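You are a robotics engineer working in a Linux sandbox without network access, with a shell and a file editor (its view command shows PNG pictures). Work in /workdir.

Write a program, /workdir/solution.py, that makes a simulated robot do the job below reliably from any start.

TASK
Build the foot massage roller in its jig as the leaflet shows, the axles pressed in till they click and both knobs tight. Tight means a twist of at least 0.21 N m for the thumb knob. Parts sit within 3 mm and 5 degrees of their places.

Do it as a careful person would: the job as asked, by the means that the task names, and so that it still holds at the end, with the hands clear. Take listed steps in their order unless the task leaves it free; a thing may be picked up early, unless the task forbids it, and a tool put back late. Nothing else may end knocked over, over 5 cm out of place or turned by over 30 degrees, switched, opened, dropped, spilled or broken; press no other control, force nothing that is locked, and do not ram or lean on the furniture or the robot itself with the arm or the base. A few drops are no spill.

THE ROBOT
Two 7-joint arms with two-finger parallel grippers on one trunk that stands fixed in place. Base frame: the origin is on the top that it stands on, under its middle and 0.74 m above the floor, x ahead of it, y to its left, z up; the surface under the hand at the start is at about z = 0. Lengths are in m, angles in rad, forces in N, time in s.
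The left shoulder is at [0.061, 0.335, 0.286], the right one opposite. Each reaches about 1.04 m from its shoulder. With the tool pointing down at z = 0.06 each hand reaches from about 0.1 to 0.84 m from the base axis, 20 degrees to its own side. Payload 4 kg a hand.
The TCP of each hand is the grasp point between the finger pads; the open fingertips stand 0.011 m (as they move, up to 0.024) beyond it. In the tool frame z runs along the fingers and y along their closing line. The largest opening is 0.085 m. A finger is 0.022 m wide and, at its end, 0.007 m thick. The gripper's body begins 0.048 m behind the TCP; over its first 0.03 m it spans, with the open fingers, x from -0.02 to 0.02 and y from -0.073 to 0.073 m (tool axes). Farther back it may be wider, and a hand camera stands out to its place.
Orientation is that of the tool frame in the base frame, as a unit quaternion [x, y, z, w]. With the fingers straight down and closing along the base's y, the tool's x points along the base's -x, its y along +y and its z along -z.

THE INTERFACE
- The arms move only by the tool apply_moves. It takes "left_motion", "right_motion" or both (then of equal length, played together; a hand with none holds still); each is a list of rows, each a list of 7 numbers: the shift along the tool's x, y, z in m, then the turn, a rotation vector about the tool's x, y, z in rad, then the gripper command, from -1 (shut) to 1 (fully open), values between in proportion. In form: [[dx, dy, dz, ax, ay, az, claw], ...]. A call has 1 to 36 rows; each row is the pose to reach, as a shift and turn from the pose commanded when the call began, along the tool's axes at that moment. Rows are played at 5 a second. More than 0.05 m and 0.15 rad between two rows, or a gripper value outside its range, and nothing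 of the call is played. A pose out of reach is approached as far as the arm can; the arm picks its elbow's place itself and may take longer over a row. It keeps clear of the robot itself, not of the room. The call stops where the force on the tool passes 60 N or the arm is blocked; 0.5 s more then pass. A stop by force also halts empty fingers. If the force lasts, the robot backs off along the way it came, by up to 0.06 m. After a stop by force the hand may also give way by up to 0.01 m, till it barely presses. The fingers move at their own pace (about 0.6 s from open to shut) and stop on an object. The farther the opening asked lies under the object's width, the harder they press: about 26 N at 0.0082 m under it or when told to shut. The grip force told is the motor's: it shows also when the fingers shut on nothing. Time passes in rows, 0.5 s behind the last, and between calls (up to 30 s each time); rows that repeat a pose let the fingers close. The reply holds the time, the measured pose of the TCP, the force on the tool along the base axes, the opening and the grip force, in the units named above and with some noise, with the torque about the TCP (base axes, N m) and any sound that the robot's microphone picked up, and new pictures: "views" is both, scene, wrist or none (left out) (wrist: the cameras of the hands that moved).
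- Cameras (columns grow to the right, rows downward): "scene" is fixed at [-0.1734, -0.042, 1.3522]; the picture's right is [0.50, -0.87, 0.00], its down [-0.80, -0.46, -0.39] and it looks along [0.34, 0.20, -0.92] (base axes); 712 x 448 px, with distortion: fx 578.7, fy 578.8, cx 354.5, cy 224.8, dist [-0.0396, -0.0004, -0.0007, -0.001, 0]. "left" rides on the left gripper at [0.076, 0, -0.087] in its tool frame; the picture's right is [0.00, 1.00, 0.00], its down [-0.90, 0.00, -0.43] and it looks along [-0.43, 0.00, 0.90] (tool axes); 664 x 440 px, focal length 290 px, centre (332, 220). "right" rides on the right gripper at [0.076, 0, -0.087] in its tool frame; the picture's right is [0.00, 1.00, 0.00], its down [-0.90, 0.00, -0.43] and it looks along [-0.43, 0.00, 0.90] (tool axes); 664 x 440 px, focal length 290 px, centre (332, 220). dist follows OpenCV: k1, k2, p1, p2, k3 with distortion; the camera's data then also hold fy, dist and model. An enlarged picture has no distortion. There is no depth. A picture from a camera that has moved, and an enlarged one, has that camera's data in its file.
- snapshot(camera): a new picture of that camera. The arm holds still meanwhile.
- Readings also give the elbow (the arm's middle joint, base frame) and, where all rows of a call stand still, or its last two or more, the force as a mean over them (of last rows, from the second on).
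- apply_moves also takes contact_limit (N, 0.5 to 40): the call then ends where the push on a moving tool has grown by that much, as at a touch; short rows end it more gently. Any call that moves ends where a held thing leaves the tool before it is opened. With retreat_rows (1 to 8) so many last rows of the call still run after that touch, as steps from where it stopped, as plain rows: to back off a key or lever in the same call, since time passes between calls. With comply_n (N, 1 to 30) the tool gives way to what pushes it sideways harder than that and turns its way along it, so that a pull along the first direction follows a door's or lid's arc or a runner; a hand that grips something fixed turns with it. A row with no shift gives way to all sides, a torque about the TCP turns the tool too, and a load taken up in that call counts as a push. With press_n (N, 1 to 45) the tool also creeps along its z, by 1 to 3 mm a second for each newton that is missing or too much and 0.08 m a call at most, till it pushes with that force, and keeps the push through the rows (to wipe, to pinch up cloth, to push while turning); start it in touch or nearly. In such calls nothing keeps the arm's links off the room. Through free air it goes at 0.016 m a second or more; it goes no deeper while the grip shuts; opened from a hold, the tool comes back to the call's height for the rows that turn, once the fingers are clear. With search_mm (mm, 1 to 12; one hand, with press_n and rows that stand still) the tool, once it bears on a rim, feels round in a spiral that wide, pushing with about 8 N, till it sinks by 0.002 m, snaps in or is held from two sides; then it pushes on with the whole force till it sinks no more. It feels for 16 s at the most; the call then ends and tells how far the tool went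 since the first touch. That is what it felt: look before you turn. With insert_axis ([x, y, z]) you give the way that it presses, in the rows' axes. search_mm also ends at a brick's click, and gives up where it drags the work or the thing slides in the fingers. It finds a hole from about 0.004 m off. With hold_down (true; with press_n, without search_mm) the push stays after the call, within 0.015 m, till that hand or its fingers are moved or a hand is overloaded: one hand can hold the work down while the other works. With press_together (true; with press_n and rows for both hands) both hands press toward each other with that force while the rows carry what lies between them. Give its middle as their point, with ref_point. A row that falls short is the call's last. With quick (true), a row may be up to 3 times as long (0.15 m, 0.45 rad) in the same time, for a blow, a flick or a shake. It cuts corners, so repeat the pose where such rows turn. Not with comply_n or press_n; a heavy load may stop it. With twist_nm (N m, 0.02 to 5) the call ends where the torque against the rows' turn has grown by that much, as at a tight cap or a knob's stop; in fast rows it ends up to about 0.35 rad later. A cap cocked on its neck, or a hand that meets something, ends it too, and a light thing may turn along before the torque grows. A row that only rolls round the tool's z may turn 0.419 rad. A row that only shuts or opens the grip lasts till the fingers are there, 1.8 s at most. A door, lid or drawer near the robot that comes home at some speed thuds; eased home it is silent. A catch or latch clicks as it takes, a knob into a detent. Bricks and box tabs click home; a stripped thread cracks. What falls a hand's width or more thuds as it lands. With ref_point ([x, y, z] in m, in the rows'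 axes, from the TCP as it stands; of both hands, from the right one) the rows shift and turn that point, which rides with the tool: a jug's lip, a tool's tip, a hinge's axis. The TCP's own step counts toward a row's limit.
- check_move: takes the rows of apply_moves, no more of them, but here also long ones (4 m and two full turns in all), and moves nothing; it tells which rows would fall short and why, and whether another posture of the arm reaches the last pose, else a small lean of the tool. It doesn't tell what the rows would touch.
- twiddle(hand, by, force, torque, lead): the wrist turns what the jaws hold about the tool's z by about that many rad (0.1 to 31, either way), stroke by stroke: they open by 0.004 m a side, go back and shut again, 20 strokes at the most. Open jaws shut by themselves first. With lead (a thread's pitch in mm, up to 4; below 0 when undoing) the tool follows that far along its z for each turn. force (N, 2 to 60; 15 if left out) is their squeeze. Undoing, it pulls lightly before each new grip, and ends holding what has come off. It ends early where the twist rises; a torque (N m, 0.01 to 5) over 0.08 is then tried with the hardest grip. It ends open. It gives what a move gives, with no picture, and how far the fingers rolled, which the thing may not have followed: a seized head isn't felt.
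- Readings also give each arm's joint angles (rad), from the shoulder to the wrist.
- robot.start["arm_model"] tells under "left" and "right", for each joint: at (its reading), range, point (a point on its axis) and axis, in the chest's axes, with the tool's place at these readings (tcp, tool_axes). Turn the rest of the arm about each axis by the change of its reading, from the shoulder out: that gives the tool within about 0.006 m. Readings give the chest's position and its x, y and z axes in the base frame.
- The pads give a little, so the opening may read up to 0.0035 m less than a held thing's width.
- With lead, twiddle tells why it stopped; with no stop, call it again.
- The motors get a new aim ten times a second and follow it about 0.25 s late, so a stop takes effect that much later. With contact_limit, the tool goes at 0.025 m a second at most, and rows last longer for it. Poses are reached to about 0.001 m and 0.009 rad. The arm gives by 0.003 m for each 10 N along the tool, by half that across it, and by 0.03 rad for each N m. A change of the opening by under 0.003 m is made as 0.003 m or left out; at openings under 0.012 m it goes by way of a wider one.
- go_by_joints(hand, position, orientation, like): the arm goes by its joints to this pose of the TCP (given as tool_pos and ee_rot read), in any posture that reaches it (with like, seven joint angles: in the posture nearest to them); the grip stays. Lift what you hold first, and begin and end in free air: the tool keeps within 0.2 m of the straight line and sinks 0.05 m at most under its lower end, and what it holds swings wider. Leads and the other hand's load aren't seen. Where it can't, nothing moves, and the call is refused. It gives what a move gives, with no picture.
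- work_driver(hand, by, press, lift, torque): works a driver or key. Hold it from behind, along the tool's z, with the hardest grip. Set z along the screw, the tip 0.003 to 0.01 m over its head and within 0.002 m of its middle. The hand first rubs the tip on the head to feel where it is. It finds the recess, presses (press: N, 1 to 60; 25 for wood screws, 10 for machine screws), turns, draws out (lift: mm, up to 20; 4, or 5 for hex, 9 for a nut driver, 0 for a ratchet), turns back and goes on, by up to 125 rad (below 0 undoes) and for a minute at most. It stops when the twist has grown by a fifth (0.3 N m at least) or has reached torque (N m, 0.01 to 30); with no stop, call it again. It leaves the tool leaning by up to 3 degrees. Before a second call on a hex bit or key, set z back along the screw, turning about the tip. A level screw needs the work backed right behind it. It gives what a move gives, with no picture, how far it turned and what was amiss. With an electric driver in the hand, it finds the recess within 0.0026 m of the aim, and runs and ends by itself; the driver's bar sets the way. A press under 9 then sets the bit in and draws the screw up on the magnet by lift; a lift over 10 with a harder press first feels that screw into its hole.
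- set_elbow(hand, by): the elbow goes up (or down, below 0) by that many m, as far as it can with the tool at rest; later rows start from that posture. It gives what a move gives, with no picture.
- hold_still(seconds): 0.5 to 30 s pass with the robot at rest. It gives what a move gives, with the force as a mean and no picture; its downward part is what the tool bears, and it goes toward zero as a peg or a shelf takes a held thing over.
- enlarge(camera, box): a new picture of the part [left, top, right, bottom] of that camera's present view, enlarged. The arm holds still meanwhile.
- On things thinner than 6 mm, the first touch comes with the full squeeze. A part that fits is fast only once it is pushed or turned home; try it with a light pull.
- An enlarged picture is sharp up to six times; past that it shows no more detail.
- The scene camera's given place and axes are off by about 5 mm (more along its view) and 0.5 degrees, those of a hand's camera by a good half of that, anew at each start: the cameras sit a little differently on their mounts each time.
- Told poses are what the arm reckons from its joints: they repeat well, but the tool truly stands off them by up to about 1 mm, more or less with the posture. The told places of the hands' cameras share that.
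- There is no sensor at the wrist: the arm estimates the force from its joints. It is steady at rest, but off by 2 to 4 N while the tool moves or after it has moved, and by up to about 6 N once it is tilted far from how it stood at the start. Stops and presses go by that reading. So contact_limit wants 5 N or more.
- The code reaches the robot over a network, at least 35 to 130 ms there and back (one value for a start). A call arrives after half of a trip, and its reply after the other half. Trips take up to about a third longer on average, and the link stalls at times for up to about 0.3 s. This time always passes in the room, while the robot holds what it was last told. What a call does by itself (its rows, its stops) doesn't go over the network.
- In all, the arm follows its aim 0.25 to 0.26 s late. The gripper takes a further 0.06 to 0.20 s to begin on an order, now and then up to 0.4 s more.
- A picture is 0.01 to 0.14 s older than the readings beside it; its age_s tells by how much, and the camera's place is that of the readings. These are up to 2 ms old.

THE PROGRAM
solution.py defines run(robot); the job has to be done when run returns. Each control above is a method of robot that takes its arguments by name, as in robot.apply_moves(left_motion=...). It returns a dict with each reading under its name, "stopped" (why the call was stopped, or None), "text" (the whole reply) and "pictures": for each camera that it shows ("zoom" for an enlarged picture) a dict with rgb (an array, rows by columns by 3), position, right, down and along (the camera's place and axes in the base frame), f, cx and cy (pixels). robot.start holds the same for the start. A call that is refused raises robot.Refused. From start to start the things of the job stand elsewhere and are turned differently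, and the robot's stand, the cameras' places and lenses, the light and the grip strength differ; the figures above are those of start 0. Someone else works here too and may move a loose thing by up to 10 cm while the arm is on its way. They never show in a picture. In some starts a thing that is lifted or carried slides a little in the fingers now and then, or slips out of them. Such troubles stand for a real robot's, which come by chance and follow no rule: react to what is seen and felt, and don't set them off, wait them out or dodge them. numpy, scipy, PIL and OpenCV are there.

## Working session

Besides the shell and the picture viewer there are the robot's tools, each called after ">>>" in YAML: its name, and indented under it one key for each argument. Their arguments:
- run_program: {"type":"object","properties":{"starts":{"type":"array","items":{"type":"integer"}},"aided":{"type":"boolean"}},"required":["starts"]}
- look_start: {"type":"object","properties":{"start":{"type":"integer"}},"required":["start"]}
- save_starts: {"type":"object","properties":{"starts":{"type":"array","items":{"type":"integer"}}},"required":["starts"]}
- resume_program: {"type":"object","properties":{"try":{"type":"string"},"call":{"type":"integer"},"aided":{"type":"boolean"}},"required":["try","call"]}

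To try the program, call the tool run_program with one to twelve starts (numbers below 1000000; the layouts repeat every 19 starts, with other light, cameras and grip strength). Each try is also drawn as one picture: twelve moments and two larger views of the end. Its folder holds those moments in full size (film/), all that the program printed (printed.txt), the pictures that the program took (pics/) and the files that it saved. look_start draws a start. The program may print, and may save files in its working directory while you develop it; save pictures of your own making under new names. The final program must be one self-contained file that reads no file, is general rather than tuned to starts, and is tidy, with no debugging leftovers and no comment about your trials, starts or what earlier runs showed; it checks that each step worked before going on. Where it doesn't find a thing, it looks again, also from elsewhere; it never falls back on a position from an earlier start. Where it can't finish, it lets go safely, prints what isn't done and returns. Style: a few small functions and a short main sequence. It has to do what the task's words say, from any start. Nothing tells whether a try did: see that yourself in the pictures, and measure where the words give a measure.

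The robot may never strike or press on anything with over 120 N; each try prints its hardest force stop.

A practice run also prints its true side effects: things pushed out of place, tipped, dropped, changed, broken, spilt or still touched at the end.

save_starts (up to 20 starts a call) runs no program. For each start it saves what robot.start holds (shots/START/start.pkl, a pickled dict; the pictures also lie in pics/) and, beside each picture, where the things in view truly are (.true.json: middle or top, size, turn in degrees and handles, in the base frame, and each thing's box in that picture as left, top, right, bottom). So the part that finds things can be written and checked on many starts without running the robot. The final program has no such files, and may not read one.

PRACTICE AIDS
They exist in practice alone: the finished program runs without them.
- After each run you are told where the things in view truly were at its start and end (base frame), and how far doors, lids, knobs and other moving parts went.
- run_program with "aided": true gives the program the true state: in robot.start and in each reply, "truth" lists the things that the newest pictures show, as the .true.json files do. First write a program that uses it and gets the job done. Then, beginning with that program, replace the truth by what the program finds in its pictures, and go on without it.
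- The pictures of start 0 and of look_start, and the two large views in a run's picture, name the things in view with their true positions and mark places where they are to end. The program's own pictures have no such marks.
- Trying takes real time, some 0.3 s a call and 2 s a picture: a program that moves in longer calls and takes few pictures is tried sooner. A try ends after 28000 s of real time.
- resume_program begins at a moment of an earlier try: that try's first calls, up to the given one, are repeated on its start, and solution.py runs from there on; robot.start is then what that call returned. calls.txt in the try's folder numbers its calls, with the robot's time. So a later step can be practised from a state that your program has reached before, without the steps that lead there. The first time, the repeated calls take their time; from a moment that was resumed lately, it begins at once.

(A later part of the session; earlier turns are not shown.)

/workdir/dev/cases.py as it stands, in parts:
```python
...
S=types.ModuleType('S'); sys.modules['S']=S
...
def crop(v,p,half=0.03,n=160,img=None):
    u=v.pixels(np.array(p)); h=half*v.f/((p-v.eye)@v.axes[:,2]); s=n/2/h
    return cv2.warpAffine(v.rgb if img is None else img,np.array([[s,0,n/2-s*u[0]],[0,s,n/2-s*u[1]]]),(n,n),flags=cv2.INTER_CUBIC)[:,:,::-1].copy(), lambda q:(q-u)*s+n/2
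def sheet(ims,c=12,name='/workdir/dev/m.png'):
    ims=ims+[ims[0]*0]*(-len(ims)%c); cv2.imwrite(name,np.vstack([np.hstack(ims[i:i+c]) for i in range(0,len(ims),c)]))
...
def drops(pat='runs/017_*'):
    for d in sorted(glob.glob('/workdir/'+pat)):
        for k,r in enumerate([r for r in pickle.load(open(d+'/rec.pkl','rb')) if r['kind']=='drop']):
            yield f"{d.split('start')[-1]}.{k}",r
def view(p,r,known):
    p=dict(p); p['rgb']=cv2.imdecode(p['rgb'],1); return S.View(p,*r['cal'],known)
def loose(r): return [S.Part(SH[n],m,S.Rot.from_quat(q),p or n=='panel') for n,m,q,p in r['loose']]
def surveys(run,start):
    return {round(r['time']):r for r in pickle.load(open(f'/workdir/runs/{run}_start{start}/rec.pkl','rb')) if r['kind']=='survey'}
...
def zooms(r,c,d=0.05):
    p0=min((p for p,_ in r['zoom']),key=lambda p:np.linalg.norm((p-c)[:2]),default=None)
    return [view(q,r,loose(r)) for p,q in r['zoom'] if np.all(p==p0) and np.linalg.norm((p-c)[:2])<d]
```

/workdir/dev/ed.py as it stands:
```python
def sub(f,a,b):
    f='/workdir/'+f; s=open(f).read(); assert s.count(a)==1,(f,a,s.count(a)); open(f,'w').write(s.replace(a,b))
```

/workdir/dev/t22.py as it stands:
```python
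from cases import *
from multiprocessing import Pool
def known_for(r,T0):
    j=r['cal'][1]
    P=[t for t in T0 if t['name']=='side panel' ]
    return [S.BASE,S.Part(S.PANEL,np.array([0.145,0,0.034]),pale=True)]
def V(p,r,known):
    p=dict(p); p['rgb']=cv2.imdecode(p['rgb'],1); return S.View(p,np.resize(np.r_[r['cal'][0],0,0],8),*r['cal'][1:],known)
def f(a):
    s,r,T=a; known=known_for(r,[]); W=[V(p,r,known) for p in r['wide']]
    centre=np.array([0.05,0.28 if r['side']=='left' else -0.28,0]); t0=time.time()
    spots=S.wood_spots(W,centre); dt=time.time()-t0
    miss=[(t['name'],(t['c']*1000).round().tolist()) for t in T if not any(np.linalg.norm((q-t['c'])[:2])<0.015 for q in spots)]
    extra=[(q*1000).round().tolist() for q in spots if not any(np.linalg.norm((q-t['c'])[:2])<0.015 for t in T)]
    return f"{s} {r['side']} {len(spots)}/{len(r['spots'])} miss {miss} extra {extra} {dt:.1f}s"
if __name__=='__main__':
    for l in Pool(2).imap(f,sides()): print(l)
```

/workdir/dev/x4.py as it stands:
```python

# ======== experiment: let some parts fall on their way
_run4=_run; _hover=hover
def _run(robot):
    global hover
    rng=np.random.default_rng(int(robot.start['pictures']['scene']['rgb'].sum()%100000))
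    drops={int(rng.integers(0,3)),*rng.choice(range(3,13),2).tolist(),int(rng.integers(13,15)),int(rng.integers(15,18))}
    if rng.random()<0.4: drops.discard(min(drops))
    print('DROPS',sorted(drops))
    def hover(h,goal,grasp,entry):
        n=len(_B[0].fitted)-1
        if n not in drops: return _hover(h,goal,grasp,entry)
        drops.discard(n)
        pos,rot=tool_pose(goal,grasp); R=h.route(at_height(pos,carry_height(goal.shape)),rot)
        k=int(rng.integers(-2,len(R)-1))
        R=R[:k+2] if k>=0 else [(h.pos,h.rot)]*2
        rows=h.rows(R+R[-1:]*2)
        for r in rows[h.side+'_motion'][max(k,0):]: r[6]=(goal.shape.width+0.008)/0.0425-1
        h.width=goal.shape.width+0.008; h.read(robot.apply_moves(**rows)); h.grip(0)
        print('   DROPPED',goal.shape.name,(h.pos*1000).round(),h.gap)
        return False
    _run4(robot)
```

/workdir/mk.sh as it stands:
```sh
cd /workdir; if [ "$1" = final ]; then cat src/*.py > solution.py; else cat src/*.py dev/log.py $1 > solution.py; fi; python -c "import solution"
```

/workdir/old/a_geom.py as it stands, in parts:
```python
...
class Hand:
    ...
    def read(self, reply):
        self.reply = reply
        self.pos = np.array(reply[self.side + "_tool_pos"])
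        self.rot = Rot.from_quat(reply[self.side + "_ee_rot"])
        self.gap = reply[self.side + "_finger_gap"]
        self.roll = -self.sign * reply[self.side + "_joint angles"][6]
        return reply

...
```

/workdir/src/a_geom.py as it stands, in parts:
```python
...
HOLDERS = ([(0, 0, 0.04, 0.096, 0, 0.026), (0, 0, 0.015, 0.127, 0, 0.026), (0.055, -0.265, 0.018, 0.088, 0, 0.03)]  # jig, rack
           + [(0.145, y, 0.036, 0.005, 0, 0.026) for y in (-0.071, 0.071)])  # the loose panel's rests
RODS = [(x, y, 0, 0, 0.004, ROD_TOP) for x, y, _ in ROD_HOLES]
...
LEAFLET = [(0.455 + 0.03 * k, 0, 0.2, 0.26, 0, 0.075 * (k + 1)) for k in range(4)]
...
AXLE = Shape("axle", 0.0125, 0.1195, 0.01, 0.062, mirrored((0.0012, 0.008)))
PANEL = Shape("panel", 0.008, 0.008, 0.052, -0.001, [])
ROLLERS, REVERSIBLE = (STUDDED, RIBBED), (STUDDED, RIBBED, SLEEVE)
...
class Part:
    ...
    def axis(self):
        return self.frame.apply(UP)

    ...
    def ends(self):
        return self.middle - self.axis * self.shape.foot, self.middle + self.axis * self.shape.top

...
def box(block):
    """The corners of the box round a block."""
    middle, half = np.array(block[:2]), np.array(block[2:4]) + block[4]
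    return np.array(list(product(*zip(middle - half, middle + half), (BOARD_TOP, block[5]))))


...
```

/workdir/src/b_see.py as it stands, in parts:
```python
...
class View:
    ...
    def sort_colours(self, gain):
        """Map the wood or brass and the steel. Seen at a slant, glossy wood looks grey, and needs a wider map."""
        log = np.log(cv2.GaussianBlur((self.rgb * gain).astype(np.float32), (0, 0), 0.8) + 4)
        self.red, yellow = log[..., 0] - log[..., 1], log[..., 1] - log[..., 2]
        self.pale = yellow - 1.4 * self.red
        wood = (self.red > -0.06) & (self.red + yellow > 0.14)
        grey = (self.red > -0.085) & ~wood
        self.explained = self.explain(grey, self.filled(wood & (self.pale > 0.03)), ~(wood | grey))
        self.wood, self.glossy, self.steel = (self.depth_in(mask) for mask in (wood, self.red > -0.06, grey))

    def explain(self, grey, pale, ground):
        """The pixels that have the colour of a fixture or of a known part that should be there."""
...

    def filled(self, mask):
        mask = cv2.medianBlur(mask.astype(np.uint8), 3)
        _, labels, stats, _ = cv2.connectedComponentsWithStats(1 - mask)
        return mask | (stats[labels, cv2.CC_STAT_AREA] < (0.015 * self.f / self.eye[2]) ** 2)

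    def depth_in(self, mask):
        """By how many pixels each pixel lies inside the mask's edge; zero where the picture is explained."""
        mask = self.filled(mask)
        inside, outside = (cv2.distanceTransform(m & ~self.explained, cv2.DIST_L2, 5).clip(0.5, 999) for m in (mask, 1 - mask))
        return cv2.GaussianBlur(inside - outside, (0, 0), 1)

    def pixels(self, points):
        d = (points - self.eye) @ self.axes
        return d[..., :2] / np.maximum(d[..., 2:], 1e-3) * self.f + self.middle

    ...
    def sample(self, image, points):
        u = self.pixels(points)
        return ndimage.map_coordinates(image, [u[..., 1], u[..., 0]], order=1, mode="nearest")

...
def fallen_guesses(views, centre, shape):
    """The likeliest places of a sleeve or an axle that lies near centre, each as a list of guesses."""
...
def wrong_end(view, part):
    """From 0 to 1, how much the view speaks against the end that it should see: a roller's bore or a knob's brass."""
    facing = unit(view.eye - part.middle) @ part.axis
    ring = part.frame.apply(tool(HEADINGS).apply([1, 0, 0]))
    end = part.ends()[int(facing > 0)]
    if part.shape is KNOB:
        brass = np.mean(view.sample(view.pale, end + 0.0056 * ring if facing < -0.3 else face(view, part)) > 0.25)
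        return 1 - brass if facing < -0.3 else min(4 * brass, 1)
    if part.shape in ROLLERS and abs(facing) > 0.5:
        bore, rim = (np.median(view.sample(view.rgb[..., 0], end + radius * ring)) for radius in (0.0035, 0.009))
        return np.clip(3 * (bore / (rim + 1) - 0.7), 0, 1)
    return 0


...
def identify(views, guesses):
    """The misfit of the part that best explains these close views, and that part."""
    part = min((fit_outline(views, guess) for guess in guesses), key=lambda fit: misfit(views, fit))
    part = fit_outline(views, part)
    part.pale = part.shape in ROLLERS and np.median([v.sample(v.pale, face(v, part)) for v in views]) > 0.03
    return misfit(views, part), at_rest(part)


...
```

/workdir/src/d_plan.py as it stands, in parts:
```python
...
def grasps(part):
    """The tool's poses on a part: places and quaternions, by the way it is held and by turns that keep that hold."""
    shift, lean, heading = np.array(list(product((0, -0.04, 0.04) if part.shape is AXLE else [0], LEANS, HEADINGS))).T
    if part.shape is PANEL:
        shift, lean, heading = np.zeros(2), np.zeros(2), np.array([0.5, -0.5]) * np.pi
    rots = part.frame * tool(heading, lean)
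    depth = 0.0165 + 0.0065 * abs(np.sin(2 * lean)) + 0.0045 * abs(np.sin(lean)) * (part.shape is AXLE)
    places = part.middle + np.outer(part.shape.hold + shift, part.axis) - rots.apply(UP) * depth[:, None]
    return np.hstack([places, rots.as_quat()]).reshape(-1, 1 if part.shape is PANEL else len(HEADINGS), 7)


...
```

View /workdir/dev/m.png

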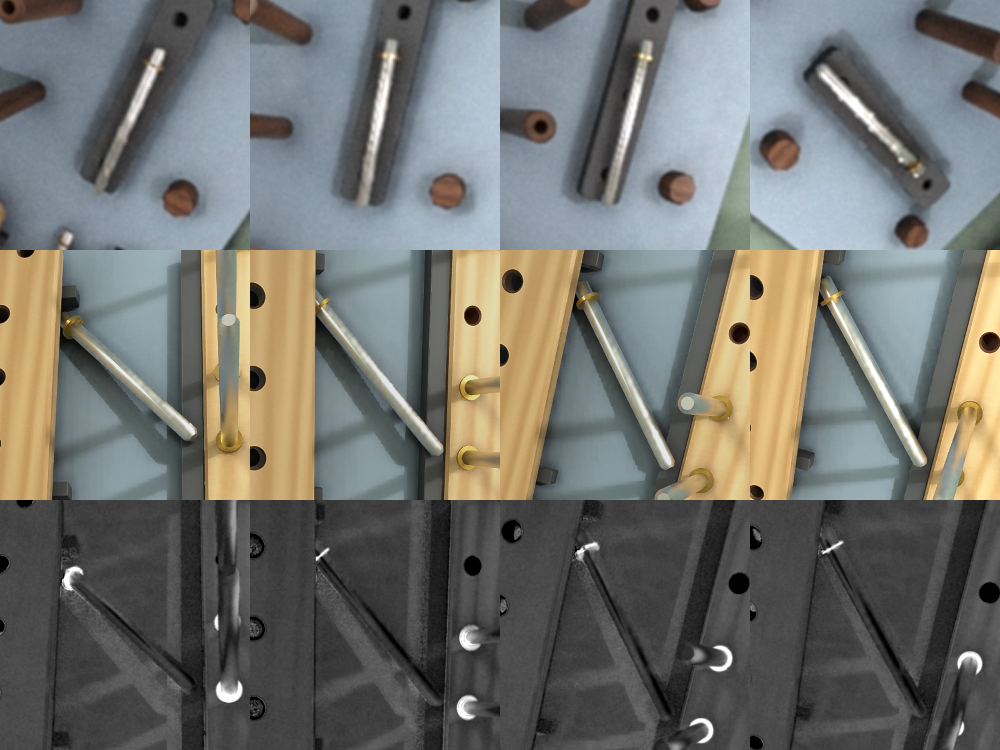

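```bash
cd /workdir/dev; python - <<'E'
from ed import sub
f='src/b_see.py'
sub(f,'''        self.explained = self.explain(grey, self.filled(wood & (self.pale > 0.03)), ~(wood | grey))
''','''        ground = ~(wood | grey)
        dark = log[..., 1] < np.sum(log[..., 1] * ground) / (1 + ground.sum()) - 0.05
        self.explained = self.explain(grey & dark, self.filled(wood & (self.pale > 0.03)), ground)
''')
sub(f,'''a roller's bore or a knob's brass."""''','''a roller's bore or some brass."""''')
sub(f,'''    if part.shape in ROLLERS and abs(facing) > 0.5:''','''    if part.shape is AXLE:
        return max(0.6 - 2 * np.mean(view.sample(view.pale, part.middle + 0.006 * ring) > 0.25), 0)
    if part.shape in ROLLERS and abs(facing) > 0.5:''')
sub('src/d_plan.py',"+ 0.0045 * abs(np.sin(lean))","+ 0.003 * abs(np.sin(lean))")
E
cat > t27.py <<'E'
from cases import *
mid=lambda p:sum(p.ends())/2
for st in (95,101):
  for t,r in list(surveys('019',st).items())[:5]:
    W=[view(p,r,loose(r)) for p in r['wide']]; out=[]
    for g in S.fallen_guesses(W,r['centre'],S.AXLE):
        Z=zooms(r,mid(g[0]),0.03); m,p=S.identify(Z or W,g); out.append(f"{'' if Z else 'W'}{(mid(p)*1000).round().tolist()} {p.axis.round(2).tolist() if m<2 else ''} {m:.2f}")
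    print(st,t,*out)
E
python t27.py; python t21.py | cut -c1-1200
```

```text
95 214 [57.0, -53.0, 21.0] [-0.01, 1.0, -0.02] 0.63 [-115.0, 169.0, 61.0]  inf
95 285 [283.0, -307.0, 20.0]  inf W[54.0, -242.0, 38.0] [-0.04, 1.0, -0.02] 1.28 W[54.0, -305.0, 6.0]  inf
95 363 [62.0, -54.0, 21.0] [-0.02, 1.0, -0.02] 0.62 W[54.0, -243.0, 37.0]  inf W[-190.0, -207.0, 44.0]  inf
95 431 [204.0, -147.0, 21.0] [-0.0, 1.0, -0.02] 0.53 [283.0, -309.0, 21.0]  inf W[53.0, -249.0, 39.0]  inf
95 530 [288.0, -364.0, 20.0]  inf W[53.0, -260.0, 39.0]  inf
101 206 [87.0, 96.0, 21.0] [0.3, 0.95, -0.02] 0.56 W[87.0, 96.0, 21.0]  2.39 W[-233.0, 48.0, 47.0]  inf
101 278 [77.0, -6.0, 28.0] [-0.68, 0.73, 0.08] 0.60 [301.0, -305.0, -9.0]  inf W[22.0, 31.0, 44.0]  inf
101 388 [77.0, -6.0, 29.0] [-0.68, 0.73, 0.08] 0.57 [125.0, -48.0, 21.0]  inf W[22.0, 26.0, 42.0]  inf
101 455 [83.0, -32.0, 21.0] [-0.45, 0.89, -0.02] 0.54 [86.0, -37.0, 22.0]  2.41
101 515 [202.0, -199.0, 21.0] [-0.0, -1.0, -0.02] 0.61 [295.0, -366.0, 13.0]  inf W[239.0, -473.0, 35.0]  2.46
80.0 ax 0.51; 80.1 sl 0.63; 80.2 ax 0.55; 80.4 sl 0.60; 80.5 ax 0.55; 80.6 pa 0.00; 80.7 st 0.58; 80.8 ri 0.52; 81.0 ax 0.58; 81.3 kn 1.33; 81.4 sl 0.34; 81.6 pa 0.00; 81.7 st 0.94; 84.0 ax 0.58; 84.1 sl 0.48; 84.2 ax 0.81; 84.4 sl 0.64; 84.5 ax 0.65; 84.6 pa 0.00; 84.7 st 0.63; 84.8 ri 0.47; 85.0 ax 0.59; 85.1 sl 0.57; 85.2 ax 0.79; 85.6 pa 0.00; 85.7 st 0.68; 88.1 sl 0.44; 88.4 sl 0.42; 88.5 ax 0.37; 88.6 pa 0.00; 88.7 st 0.76; 88.8 ri 0.55; 89.0 ax 0.44; 89.1 sl 0.71; 89.2 ax 0.51; 89.4 sl 0.47; 89.5 ax 0.51; 89.6 pa 0.00; 89.7 st 0.62; 89.8 ri 0.61; 91.0 ax 0.61; 91.1 sl 0.52; 91.2 ax 0.56; 91.3 kn 0.26; 91.4 sl 0.75; 91.6 pa 0.00; 91.7 st 0.59; 92.0 ax 0.54; 92.1 sl 0.57; 92.2 ax 0.62; 92.3 kn 0.58; 92.4 sl 0.65; 92.5 ax 0.59; 92.6 pa 0.00; 92.7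 st 0.41; 93.1 sl 0.61; 93.2 ax 0.68; 93.5 ax 0.62; 93.6 pa 0.00; 93.7 st 1.15; 93.8 ri 0.39; 94.0 ax 0.58; 94.1 sl 0.62; 94.2 ax 0.69; 94.3 sl 0.53; 94.5 pa 0.00; 94.6 st 0.42; 94.7 ri 0.25
81.1 sleeve [ 63. -35. 36.] t84 spots 3 rods 3 k2 mis 1.05 -> [50.9 0.8 16.2] t48
81.2 axle [ 62. -83. 36.] t75 spots 1 rods 1 k0 mis 0.78 -> [ 13.3 23.1 -15.3] t91
81.5 axle [ -2. -69. 35.] t90 spots 2 rods 1 k0 mis 0.73 -> [0.6 1.3 3.6] t90
81.8 ribbed [106. 66. 45.] t19 spots 1 rods 0 k0 mis 0.72 -> studded [-0.7 0.1 -2.7] t26
85.4 sleeve [ 84. -131. 23.] t90 spots 4 rods 3 MISSED
85.5 axle [70. -3. 21.] t91 spots 2 rods 1 k0 mis 1.33 -> [-0.2 -3.7 7.3] t96
85.8 ribbed [85. 58. 34.] t30 spots 2 rods 0 k0 mis 0.92 -> [-0.6 0.9 3.3] t89
88.0 axle [83. 17. 20.] t91 spots 0 rods 3 k0 mis 1.54 -> [ 15.9 -17.2 -3.6] t82
88.2 axle [-67. 23. 23.] t106 spots 1 rods 3 MISSED
91.5 axle [ 71. -97. 29.] t99 spots 1 rods 3 k1 mis 1.77 -> [-20.5 -16.9 -25. ] t158
91.8 ribbed [50. 21. 43.] t13 spots 0 rods 0 MISSED
92.8 ribbed [35. 58. 42.] t16 spots 0 rods 0 MISSED
93.0 axle [111. -23. 43.] t67 spots 0 rods 2 k0 mis 1.55 -> [-29.3 -10.1 -11.4] t69
93.4 sleeve [ 63. -103. 33.] t80 spots 2 rods 3 k0 mis 0.89 -> [-3.7 -3. 6.6] t69
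94.4 axle [ 50. -49. 29.] t82 spots 1 rods 3 k1 mis 1.33 -> [25. 11.3 -8.3] t91
```

```bash
cd /workdir/dev; cat > t28.py <<'E'
from cases import *
ims=[]
for n,r in drops():
    if n in ('81.1','85.8','88.0','93.0'):
        c=r['it']['c']
        for p in r['zoom'][:4]:
            v=view(p,r,[S.BASE]+loose(r)); g=np.log(v.rgb[...,1]+4.); ref=g[v.red<-0.085].mean()
            ims.append(crop(v,c,0.08,180)[0]); ims.append(crop(v,c,0.08,180,cv2.applyColorMap(np.clip((g-ref+0.6)*255/1.2,0,255).astype(np.uint8),cv2.COLORMAP_JET)[:,:,::-1].copy())[0])
sheet(ims,8)
E
python t28.py
```

```text
(no output)
```

View /workdir/dev/m.png

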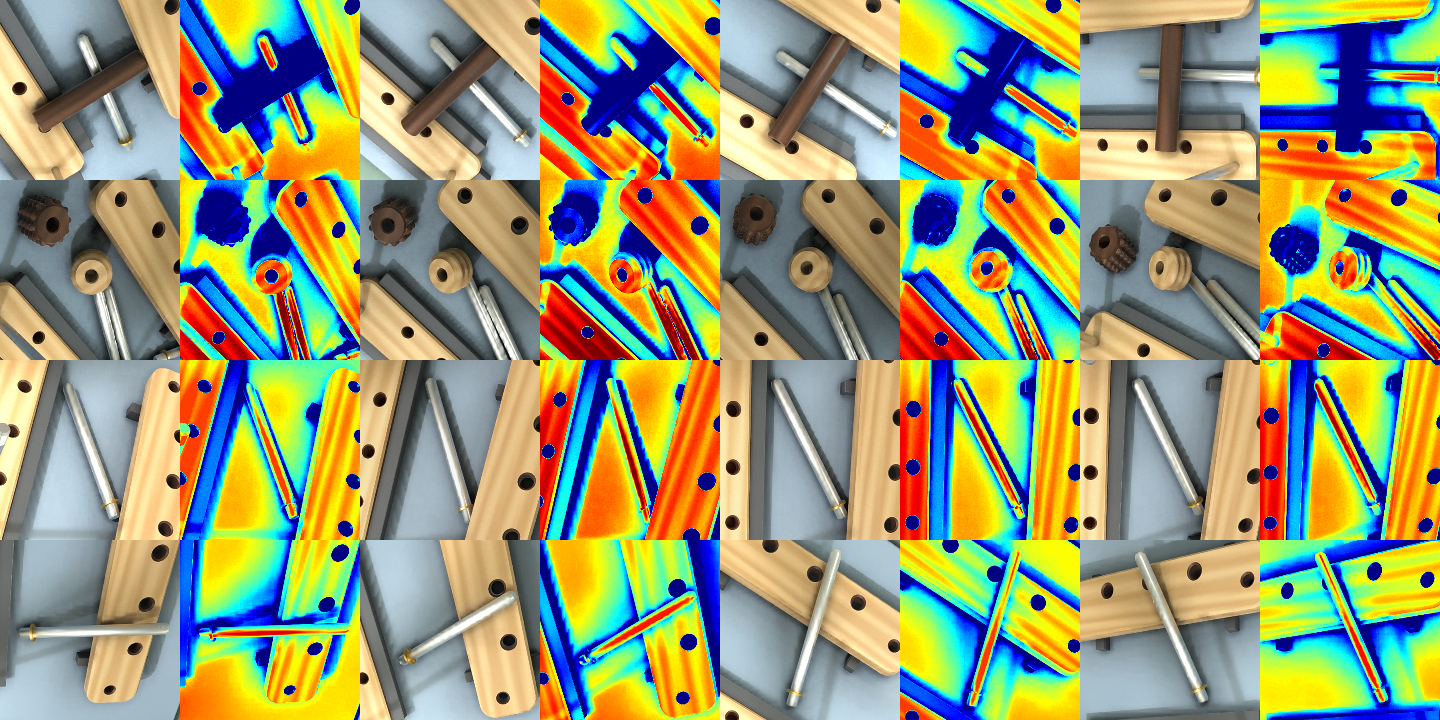

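```bash
cd /workdir/dev; python - <<'E'
from ed import sub
f='src/b_see.py'
sub(f,'''        ground = ~(wood | grey)
        dark = log[..., 1] < np.sum(log[..., 1] * ground) / (1 + ground.sum()) - 0.05
        self.explained = self.explain(grey & dark, self.filled(wood & (self.pale > 0.03)), ground)
''','''        dull = log[..., 1] < np.percentile(log[..., 1], 75) - 0.15
        self.explained = self.explain(grey & dull, self.filled(wood & (self.pale > 0.03)), ~(wood | grey))
''')
E
python t27.py | head -5; python t21.py | tail -n +2
```

```text
95 214 [57.0, -53.0, 21.0] [-0.0, 1.0, -0.02] 0.64 [-115.0, 169.0, 61.0]  inf
95 285 [283.0, -312.0, 21.0]  inf W[54.0, -250.0, 38.0]  inf W[-182.0, -493.0, 31.0]  inf
95 363 [62.0, -54.0, 21.0] [-0.02, 1.0, -0.02] 0.62 W[53.0, -243.0, 36.0]  inf
95 431 [203.0, -147.0, 21.0] [-0.0, 1.0, -0.02] 0.52 [285.0, -306.0, 14.0]  inf [295.0, -353.0, 9.0]  inf
95 530 [306.0, -414.0, -1.0]  2.39 W[55.0, -266.0, 31.0]  inf
81.1 sleeve [ 63. -35. 36.] t84 spots 3 rods 3 k1 mis 1.03 -> [-34. 3. 11.8] t1
81.2 axle [ 62. -83. 36.] t75 spots 4 rods 0 MISSED
81.5 axle [ -2. -69. 35.] t90 spots 3 rods 2 k0 mis 0.73 -> [0.6 1.3 3.6] t90
81.8 ribbed [106. 66. 45.] t19 spots 2 rods 0 k1 mis 0.72 -> studded [-0.7 0.1 -2.7] t26
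84.5 axle [ 23. -130. 37.] t92 spots 2 rods 2 k0 mis 1.54 -> [-8.5 5.3 1.7] t96
85.4 sleeve [ 84. -131. 23.] t90 spots 4 rods 3 MISSED
85.5 axle [70. -3. 21.] t91 spots 2 rods 0 MISSED
88.2 axle [-67. 23. 23.] t106 spots 0 rods 2 k1 mis 1.54 -> [ 7.3 -0.2 3.3] t108
91.5 axle [ 71. -97. 29.] t99 spots 1 rods 3 k0 mis 1.51 -> [-27. 0.2 20.3] t41
91.8 ribbed [50. 21. 43.] t13 spots 0 rods 0 MISSED
92.8 ribbed [35. 58. 42.] t16 spots 0 rods 0 MISSED
93.2 axle [ 47. -45. 30.] t81 spots 1 rods 1 k0 mis 0.77 -> [ 1.7 -0.1 4.4] t76
93.4 sleeve [ 63. -103. 33.] t80 spots 2 rods 3 k0 mis 0.88 -> [-3.6 -2.8 6.8] t69
94.4 axle [ 50. -49. 29.] t82 spots 1 rods 2 k0 mis 1.30 -> [25. 11.5 -8.3] t91
```

```bash
cd /workdir/dev; cp ../src/b_see.py /tmp/b_see_v1.py; python - <<'E'
f='/workdir/src/b_see.py'
s=open(f).read()
a=s.index("        grey = (self.red > -0.085)");b=s.index("    def filled(")
s=s[:a]+'''        grey, dull = (self.red > -0.085) & ~wood, log[..., 1] < np.percentile(log[..., 1], 75) - 0.15
        holder = grey & dull & np.any([self.cover(box(block)) for block in HOLDERS], axis=0)
        self.explained = self.explain(self.filled(wood & (self.pale > 0.03)), (wood | grey) & ~holder)
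        self.wood, self.glossy, self.steel = (self.depth_in(mask & ~holder) for mask in (wood, self.red > -0.06, grey))

    def cover(self, corners):
        hull = cv2.convexHull(self.pixels(corners).round().astype(np.int32))
        return cv2.fillConvexPoly(np.zeros(self.size[::-1], np.uint8), hull, 1)

    def explain(self, pale, anything):
        """The pixels that have the colour of a rod, the leaflet or a known part that should be there."""
        things = [(box(block), True, False) for block in RODS + LEAFLET]
        things += [(part.corners(), pale if part.pale else anything, part.shape is PANEL) for part in self.known]
        explained = 0 * pale
        for corners, colour, hides in sorted(things, key=lambda thing: thing[0][:, 2].max()):
            cover = self.cover(corners)
            explained = explained & ~(cover * hides) | cover & colour
        return cv2.dilate(cv2.medianBlur(explained, 3), np.ones((3, 3)))

'''+s[b:]
open(f,'w').write(s)
from ed import sub
sub('src/a_geom.py',"np.array(block[2:4]) + block[4]\n","np.array(block[2:4]) + block[4] + 0.002\n")
E
python t27.py | head -5; python t21.py | cut -c1-1200; python t22.py | grep -v "miss \[\] extra \[\]" | cut -c1-170
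```

```text
95 214 [57.0, -53.0, 21.0] [-0.01, 1.0, -0.02] 0.63
95 285 W[54.0, -242.0, 39.0] [-0.05, 1.0, -0.03] 1.42 [283.0, -309.0, 21.0]  inf [301.0, -407.0, 3.0]  2.16
95 363 [62.0, -54.0, 21.0] [-0.02, 1.0, -0.02] 0.63 W[54.0, -243.0, 37.0] [-0.05, 1.0, -0.02] 1.47 [-192.0, -150.0, 38.0]  inf
95 431 [203.0, -147.0, 21.0] [-0.0, 1.0, -0.02] 0.53 W[53.0, -242.0, 39.0] [-0.05, 1.0, -0.04] 1.44 [284.0, -319.0, 21.0]  inf
95 530 W[53.0, -242.0, 37.0] [-0.05, 1.0, -0.04] 1.52 [286.0, -361.0, 22.0]  inf
80.0 ax 0.51; 80.1 sl 0.63; 80.2 ax 0.68; 80.4 sl 0.71; 80.5 ax 0.55; 80.6 pa 0.00; 80.7 st 0.61; 80.8 ri 0.54; 81.0 ax 0.58; 81.1 sl 0.54; 81.3 kn 1.23; 81.4 sl 0.34; 81.6 pa 0.00; 81.7 st 0.94; 81.8 ri 0.73; 84.0 ax 0.57; 84.1 sl 0.51; 84.2 ax 0.81; 84.4 sl 0.66; 84.5 ax 0.68; 84.6 pa 0.00; 84.7 st 0.63; 84.8 ri 0.47; 85.0 ax 0.59; 85.1 sl 0.57; 85.2 ax 0.80; 85.6 pa 0.00; 85.7 st 0.68; 85.8 ri 0.51; 88.0 ax 0.52; 88.1 sl 0.50; 88.4 sl 0.42; 88.5 ax 0.61; 88.6 pa 0.00; 88.7 st 0.75; 88.8 ri 0.54; 89.0 ax 0.72; 89.1 sl 0.71; 89.2 ax 0.51; 89.4 sl 0.47; 89.5 ax 0.51; 89.6 pa 0.00; 89.7 st 0.62; 89.8 ri 0.61; 91.0 ax 0.61; 91.1 sl 0.52; 91.2 ax 0.57; 91.3 kn 0.33; 91.6 pa 0.00; 91.7 st 0.68; 92.0 ax 0.55; 92.1 sl 0.58; 92.2 ax 0.62; 92.3 kn 0.58; 92.4 sl 0.67; 92.5 ax 0.60; 92.6 pa 0.00; 92.7 st 0.41; 93.0 ax 0.70; 93.1 sl 0.60; 93.2 ax 0.74; 93.4 sl 0.78; 93.5 ax 0.62; 93.6 pa 0.00; 93.7 st 1.15; 93.8 ri 0.39; 94.0 ax 0.59; 94.1 sl 0.62; 94.2 ax 0.69; 94.3 sl 0.59; 94.5 pa 0.00; 94.6 st 0.42; 94.7 ri 0.27
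81.2 axle [ 62. -83. 36.] t75 spots 1 rods 0 MISSED
81.5 axle [ -2. -69. 35.] t90 spots 1 rods 1 k0 mis 0.79 -> [0.8 0.9 3.6] t89
85.4 sleeve [ 84. -131. 23.] t90 spots 4 rods 3 MISSED
85.5 axle [70. -3. 21.] t91 spots 2 rods 1 k0 mis 0.92 -> [ 1.5 -0.2 7.1] t96
88.2 axle [-67. 23. 23.] t106 spots 0 rods 1 k0 mis 1.44 -> [4.3 0.1 2. ] t107
91.4 sleeve [ 127. -124. 24.] t90 spots 4 rods 3 k0 mis 1.10 -> [ 2.7 -1.4 20.6] t66
91.5 axle [ 71. -97. 29.] t99 spots 1 rods 2 k0 mis 1.44 -> [-22.6 20.3 -8.8] t88
91.8 ribbed [50. 21. 43.] t13 spots 0 rods 0 MISSED
92.8 ribbed [35. 58. 42.] t16 spots 0 rods 0 MISSED
94.4 axle [ 50. -49. 29.] t82 spots 1 rods 2 k0 mis 1.30 -> [24.9 11.6 -8.3] t91
20 right 7/5 miss [] extra [[-60.0, -354.0, 19.0]] 0.6s
22 right 7/6 miss [] extra [[-70.0, -208.0, 19.0], [4.0, -204.0, 19.0]] 0.6s
23 right 7/5 miss [] extra [[-116.0, -258.0, 19.0]] 0.3s
24 right 7/6 miss [] extra [[-56.0, -188.0, 19.0], [-6.0, -342.0, 19.0]] 0.3s
25 right 7/6 miss [] extra [[-108.0, -360.0, 19.0], [10.0, -208.0, 19.0]] 1.1s
29 right 7/5 miss [] extra [[-126.0, -278.0, 19.0], [-20.0, -396.0, 19.0]] 0.7s
31 right 7/5 miss [] extra [[-54.0, -370.0, 19.0], [8.0, -266.0, 19.0]] 0.7s
33 right 7/7 miss [] extra [[-84.0, -300.0, 19.0], [-48.0, -380.0, 19.0]] 0.6s
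```

```bash
cd /workdir; sh mk.sh dev/x4.py; rm -rf runs/*/pics
```

```text
(no output)
```

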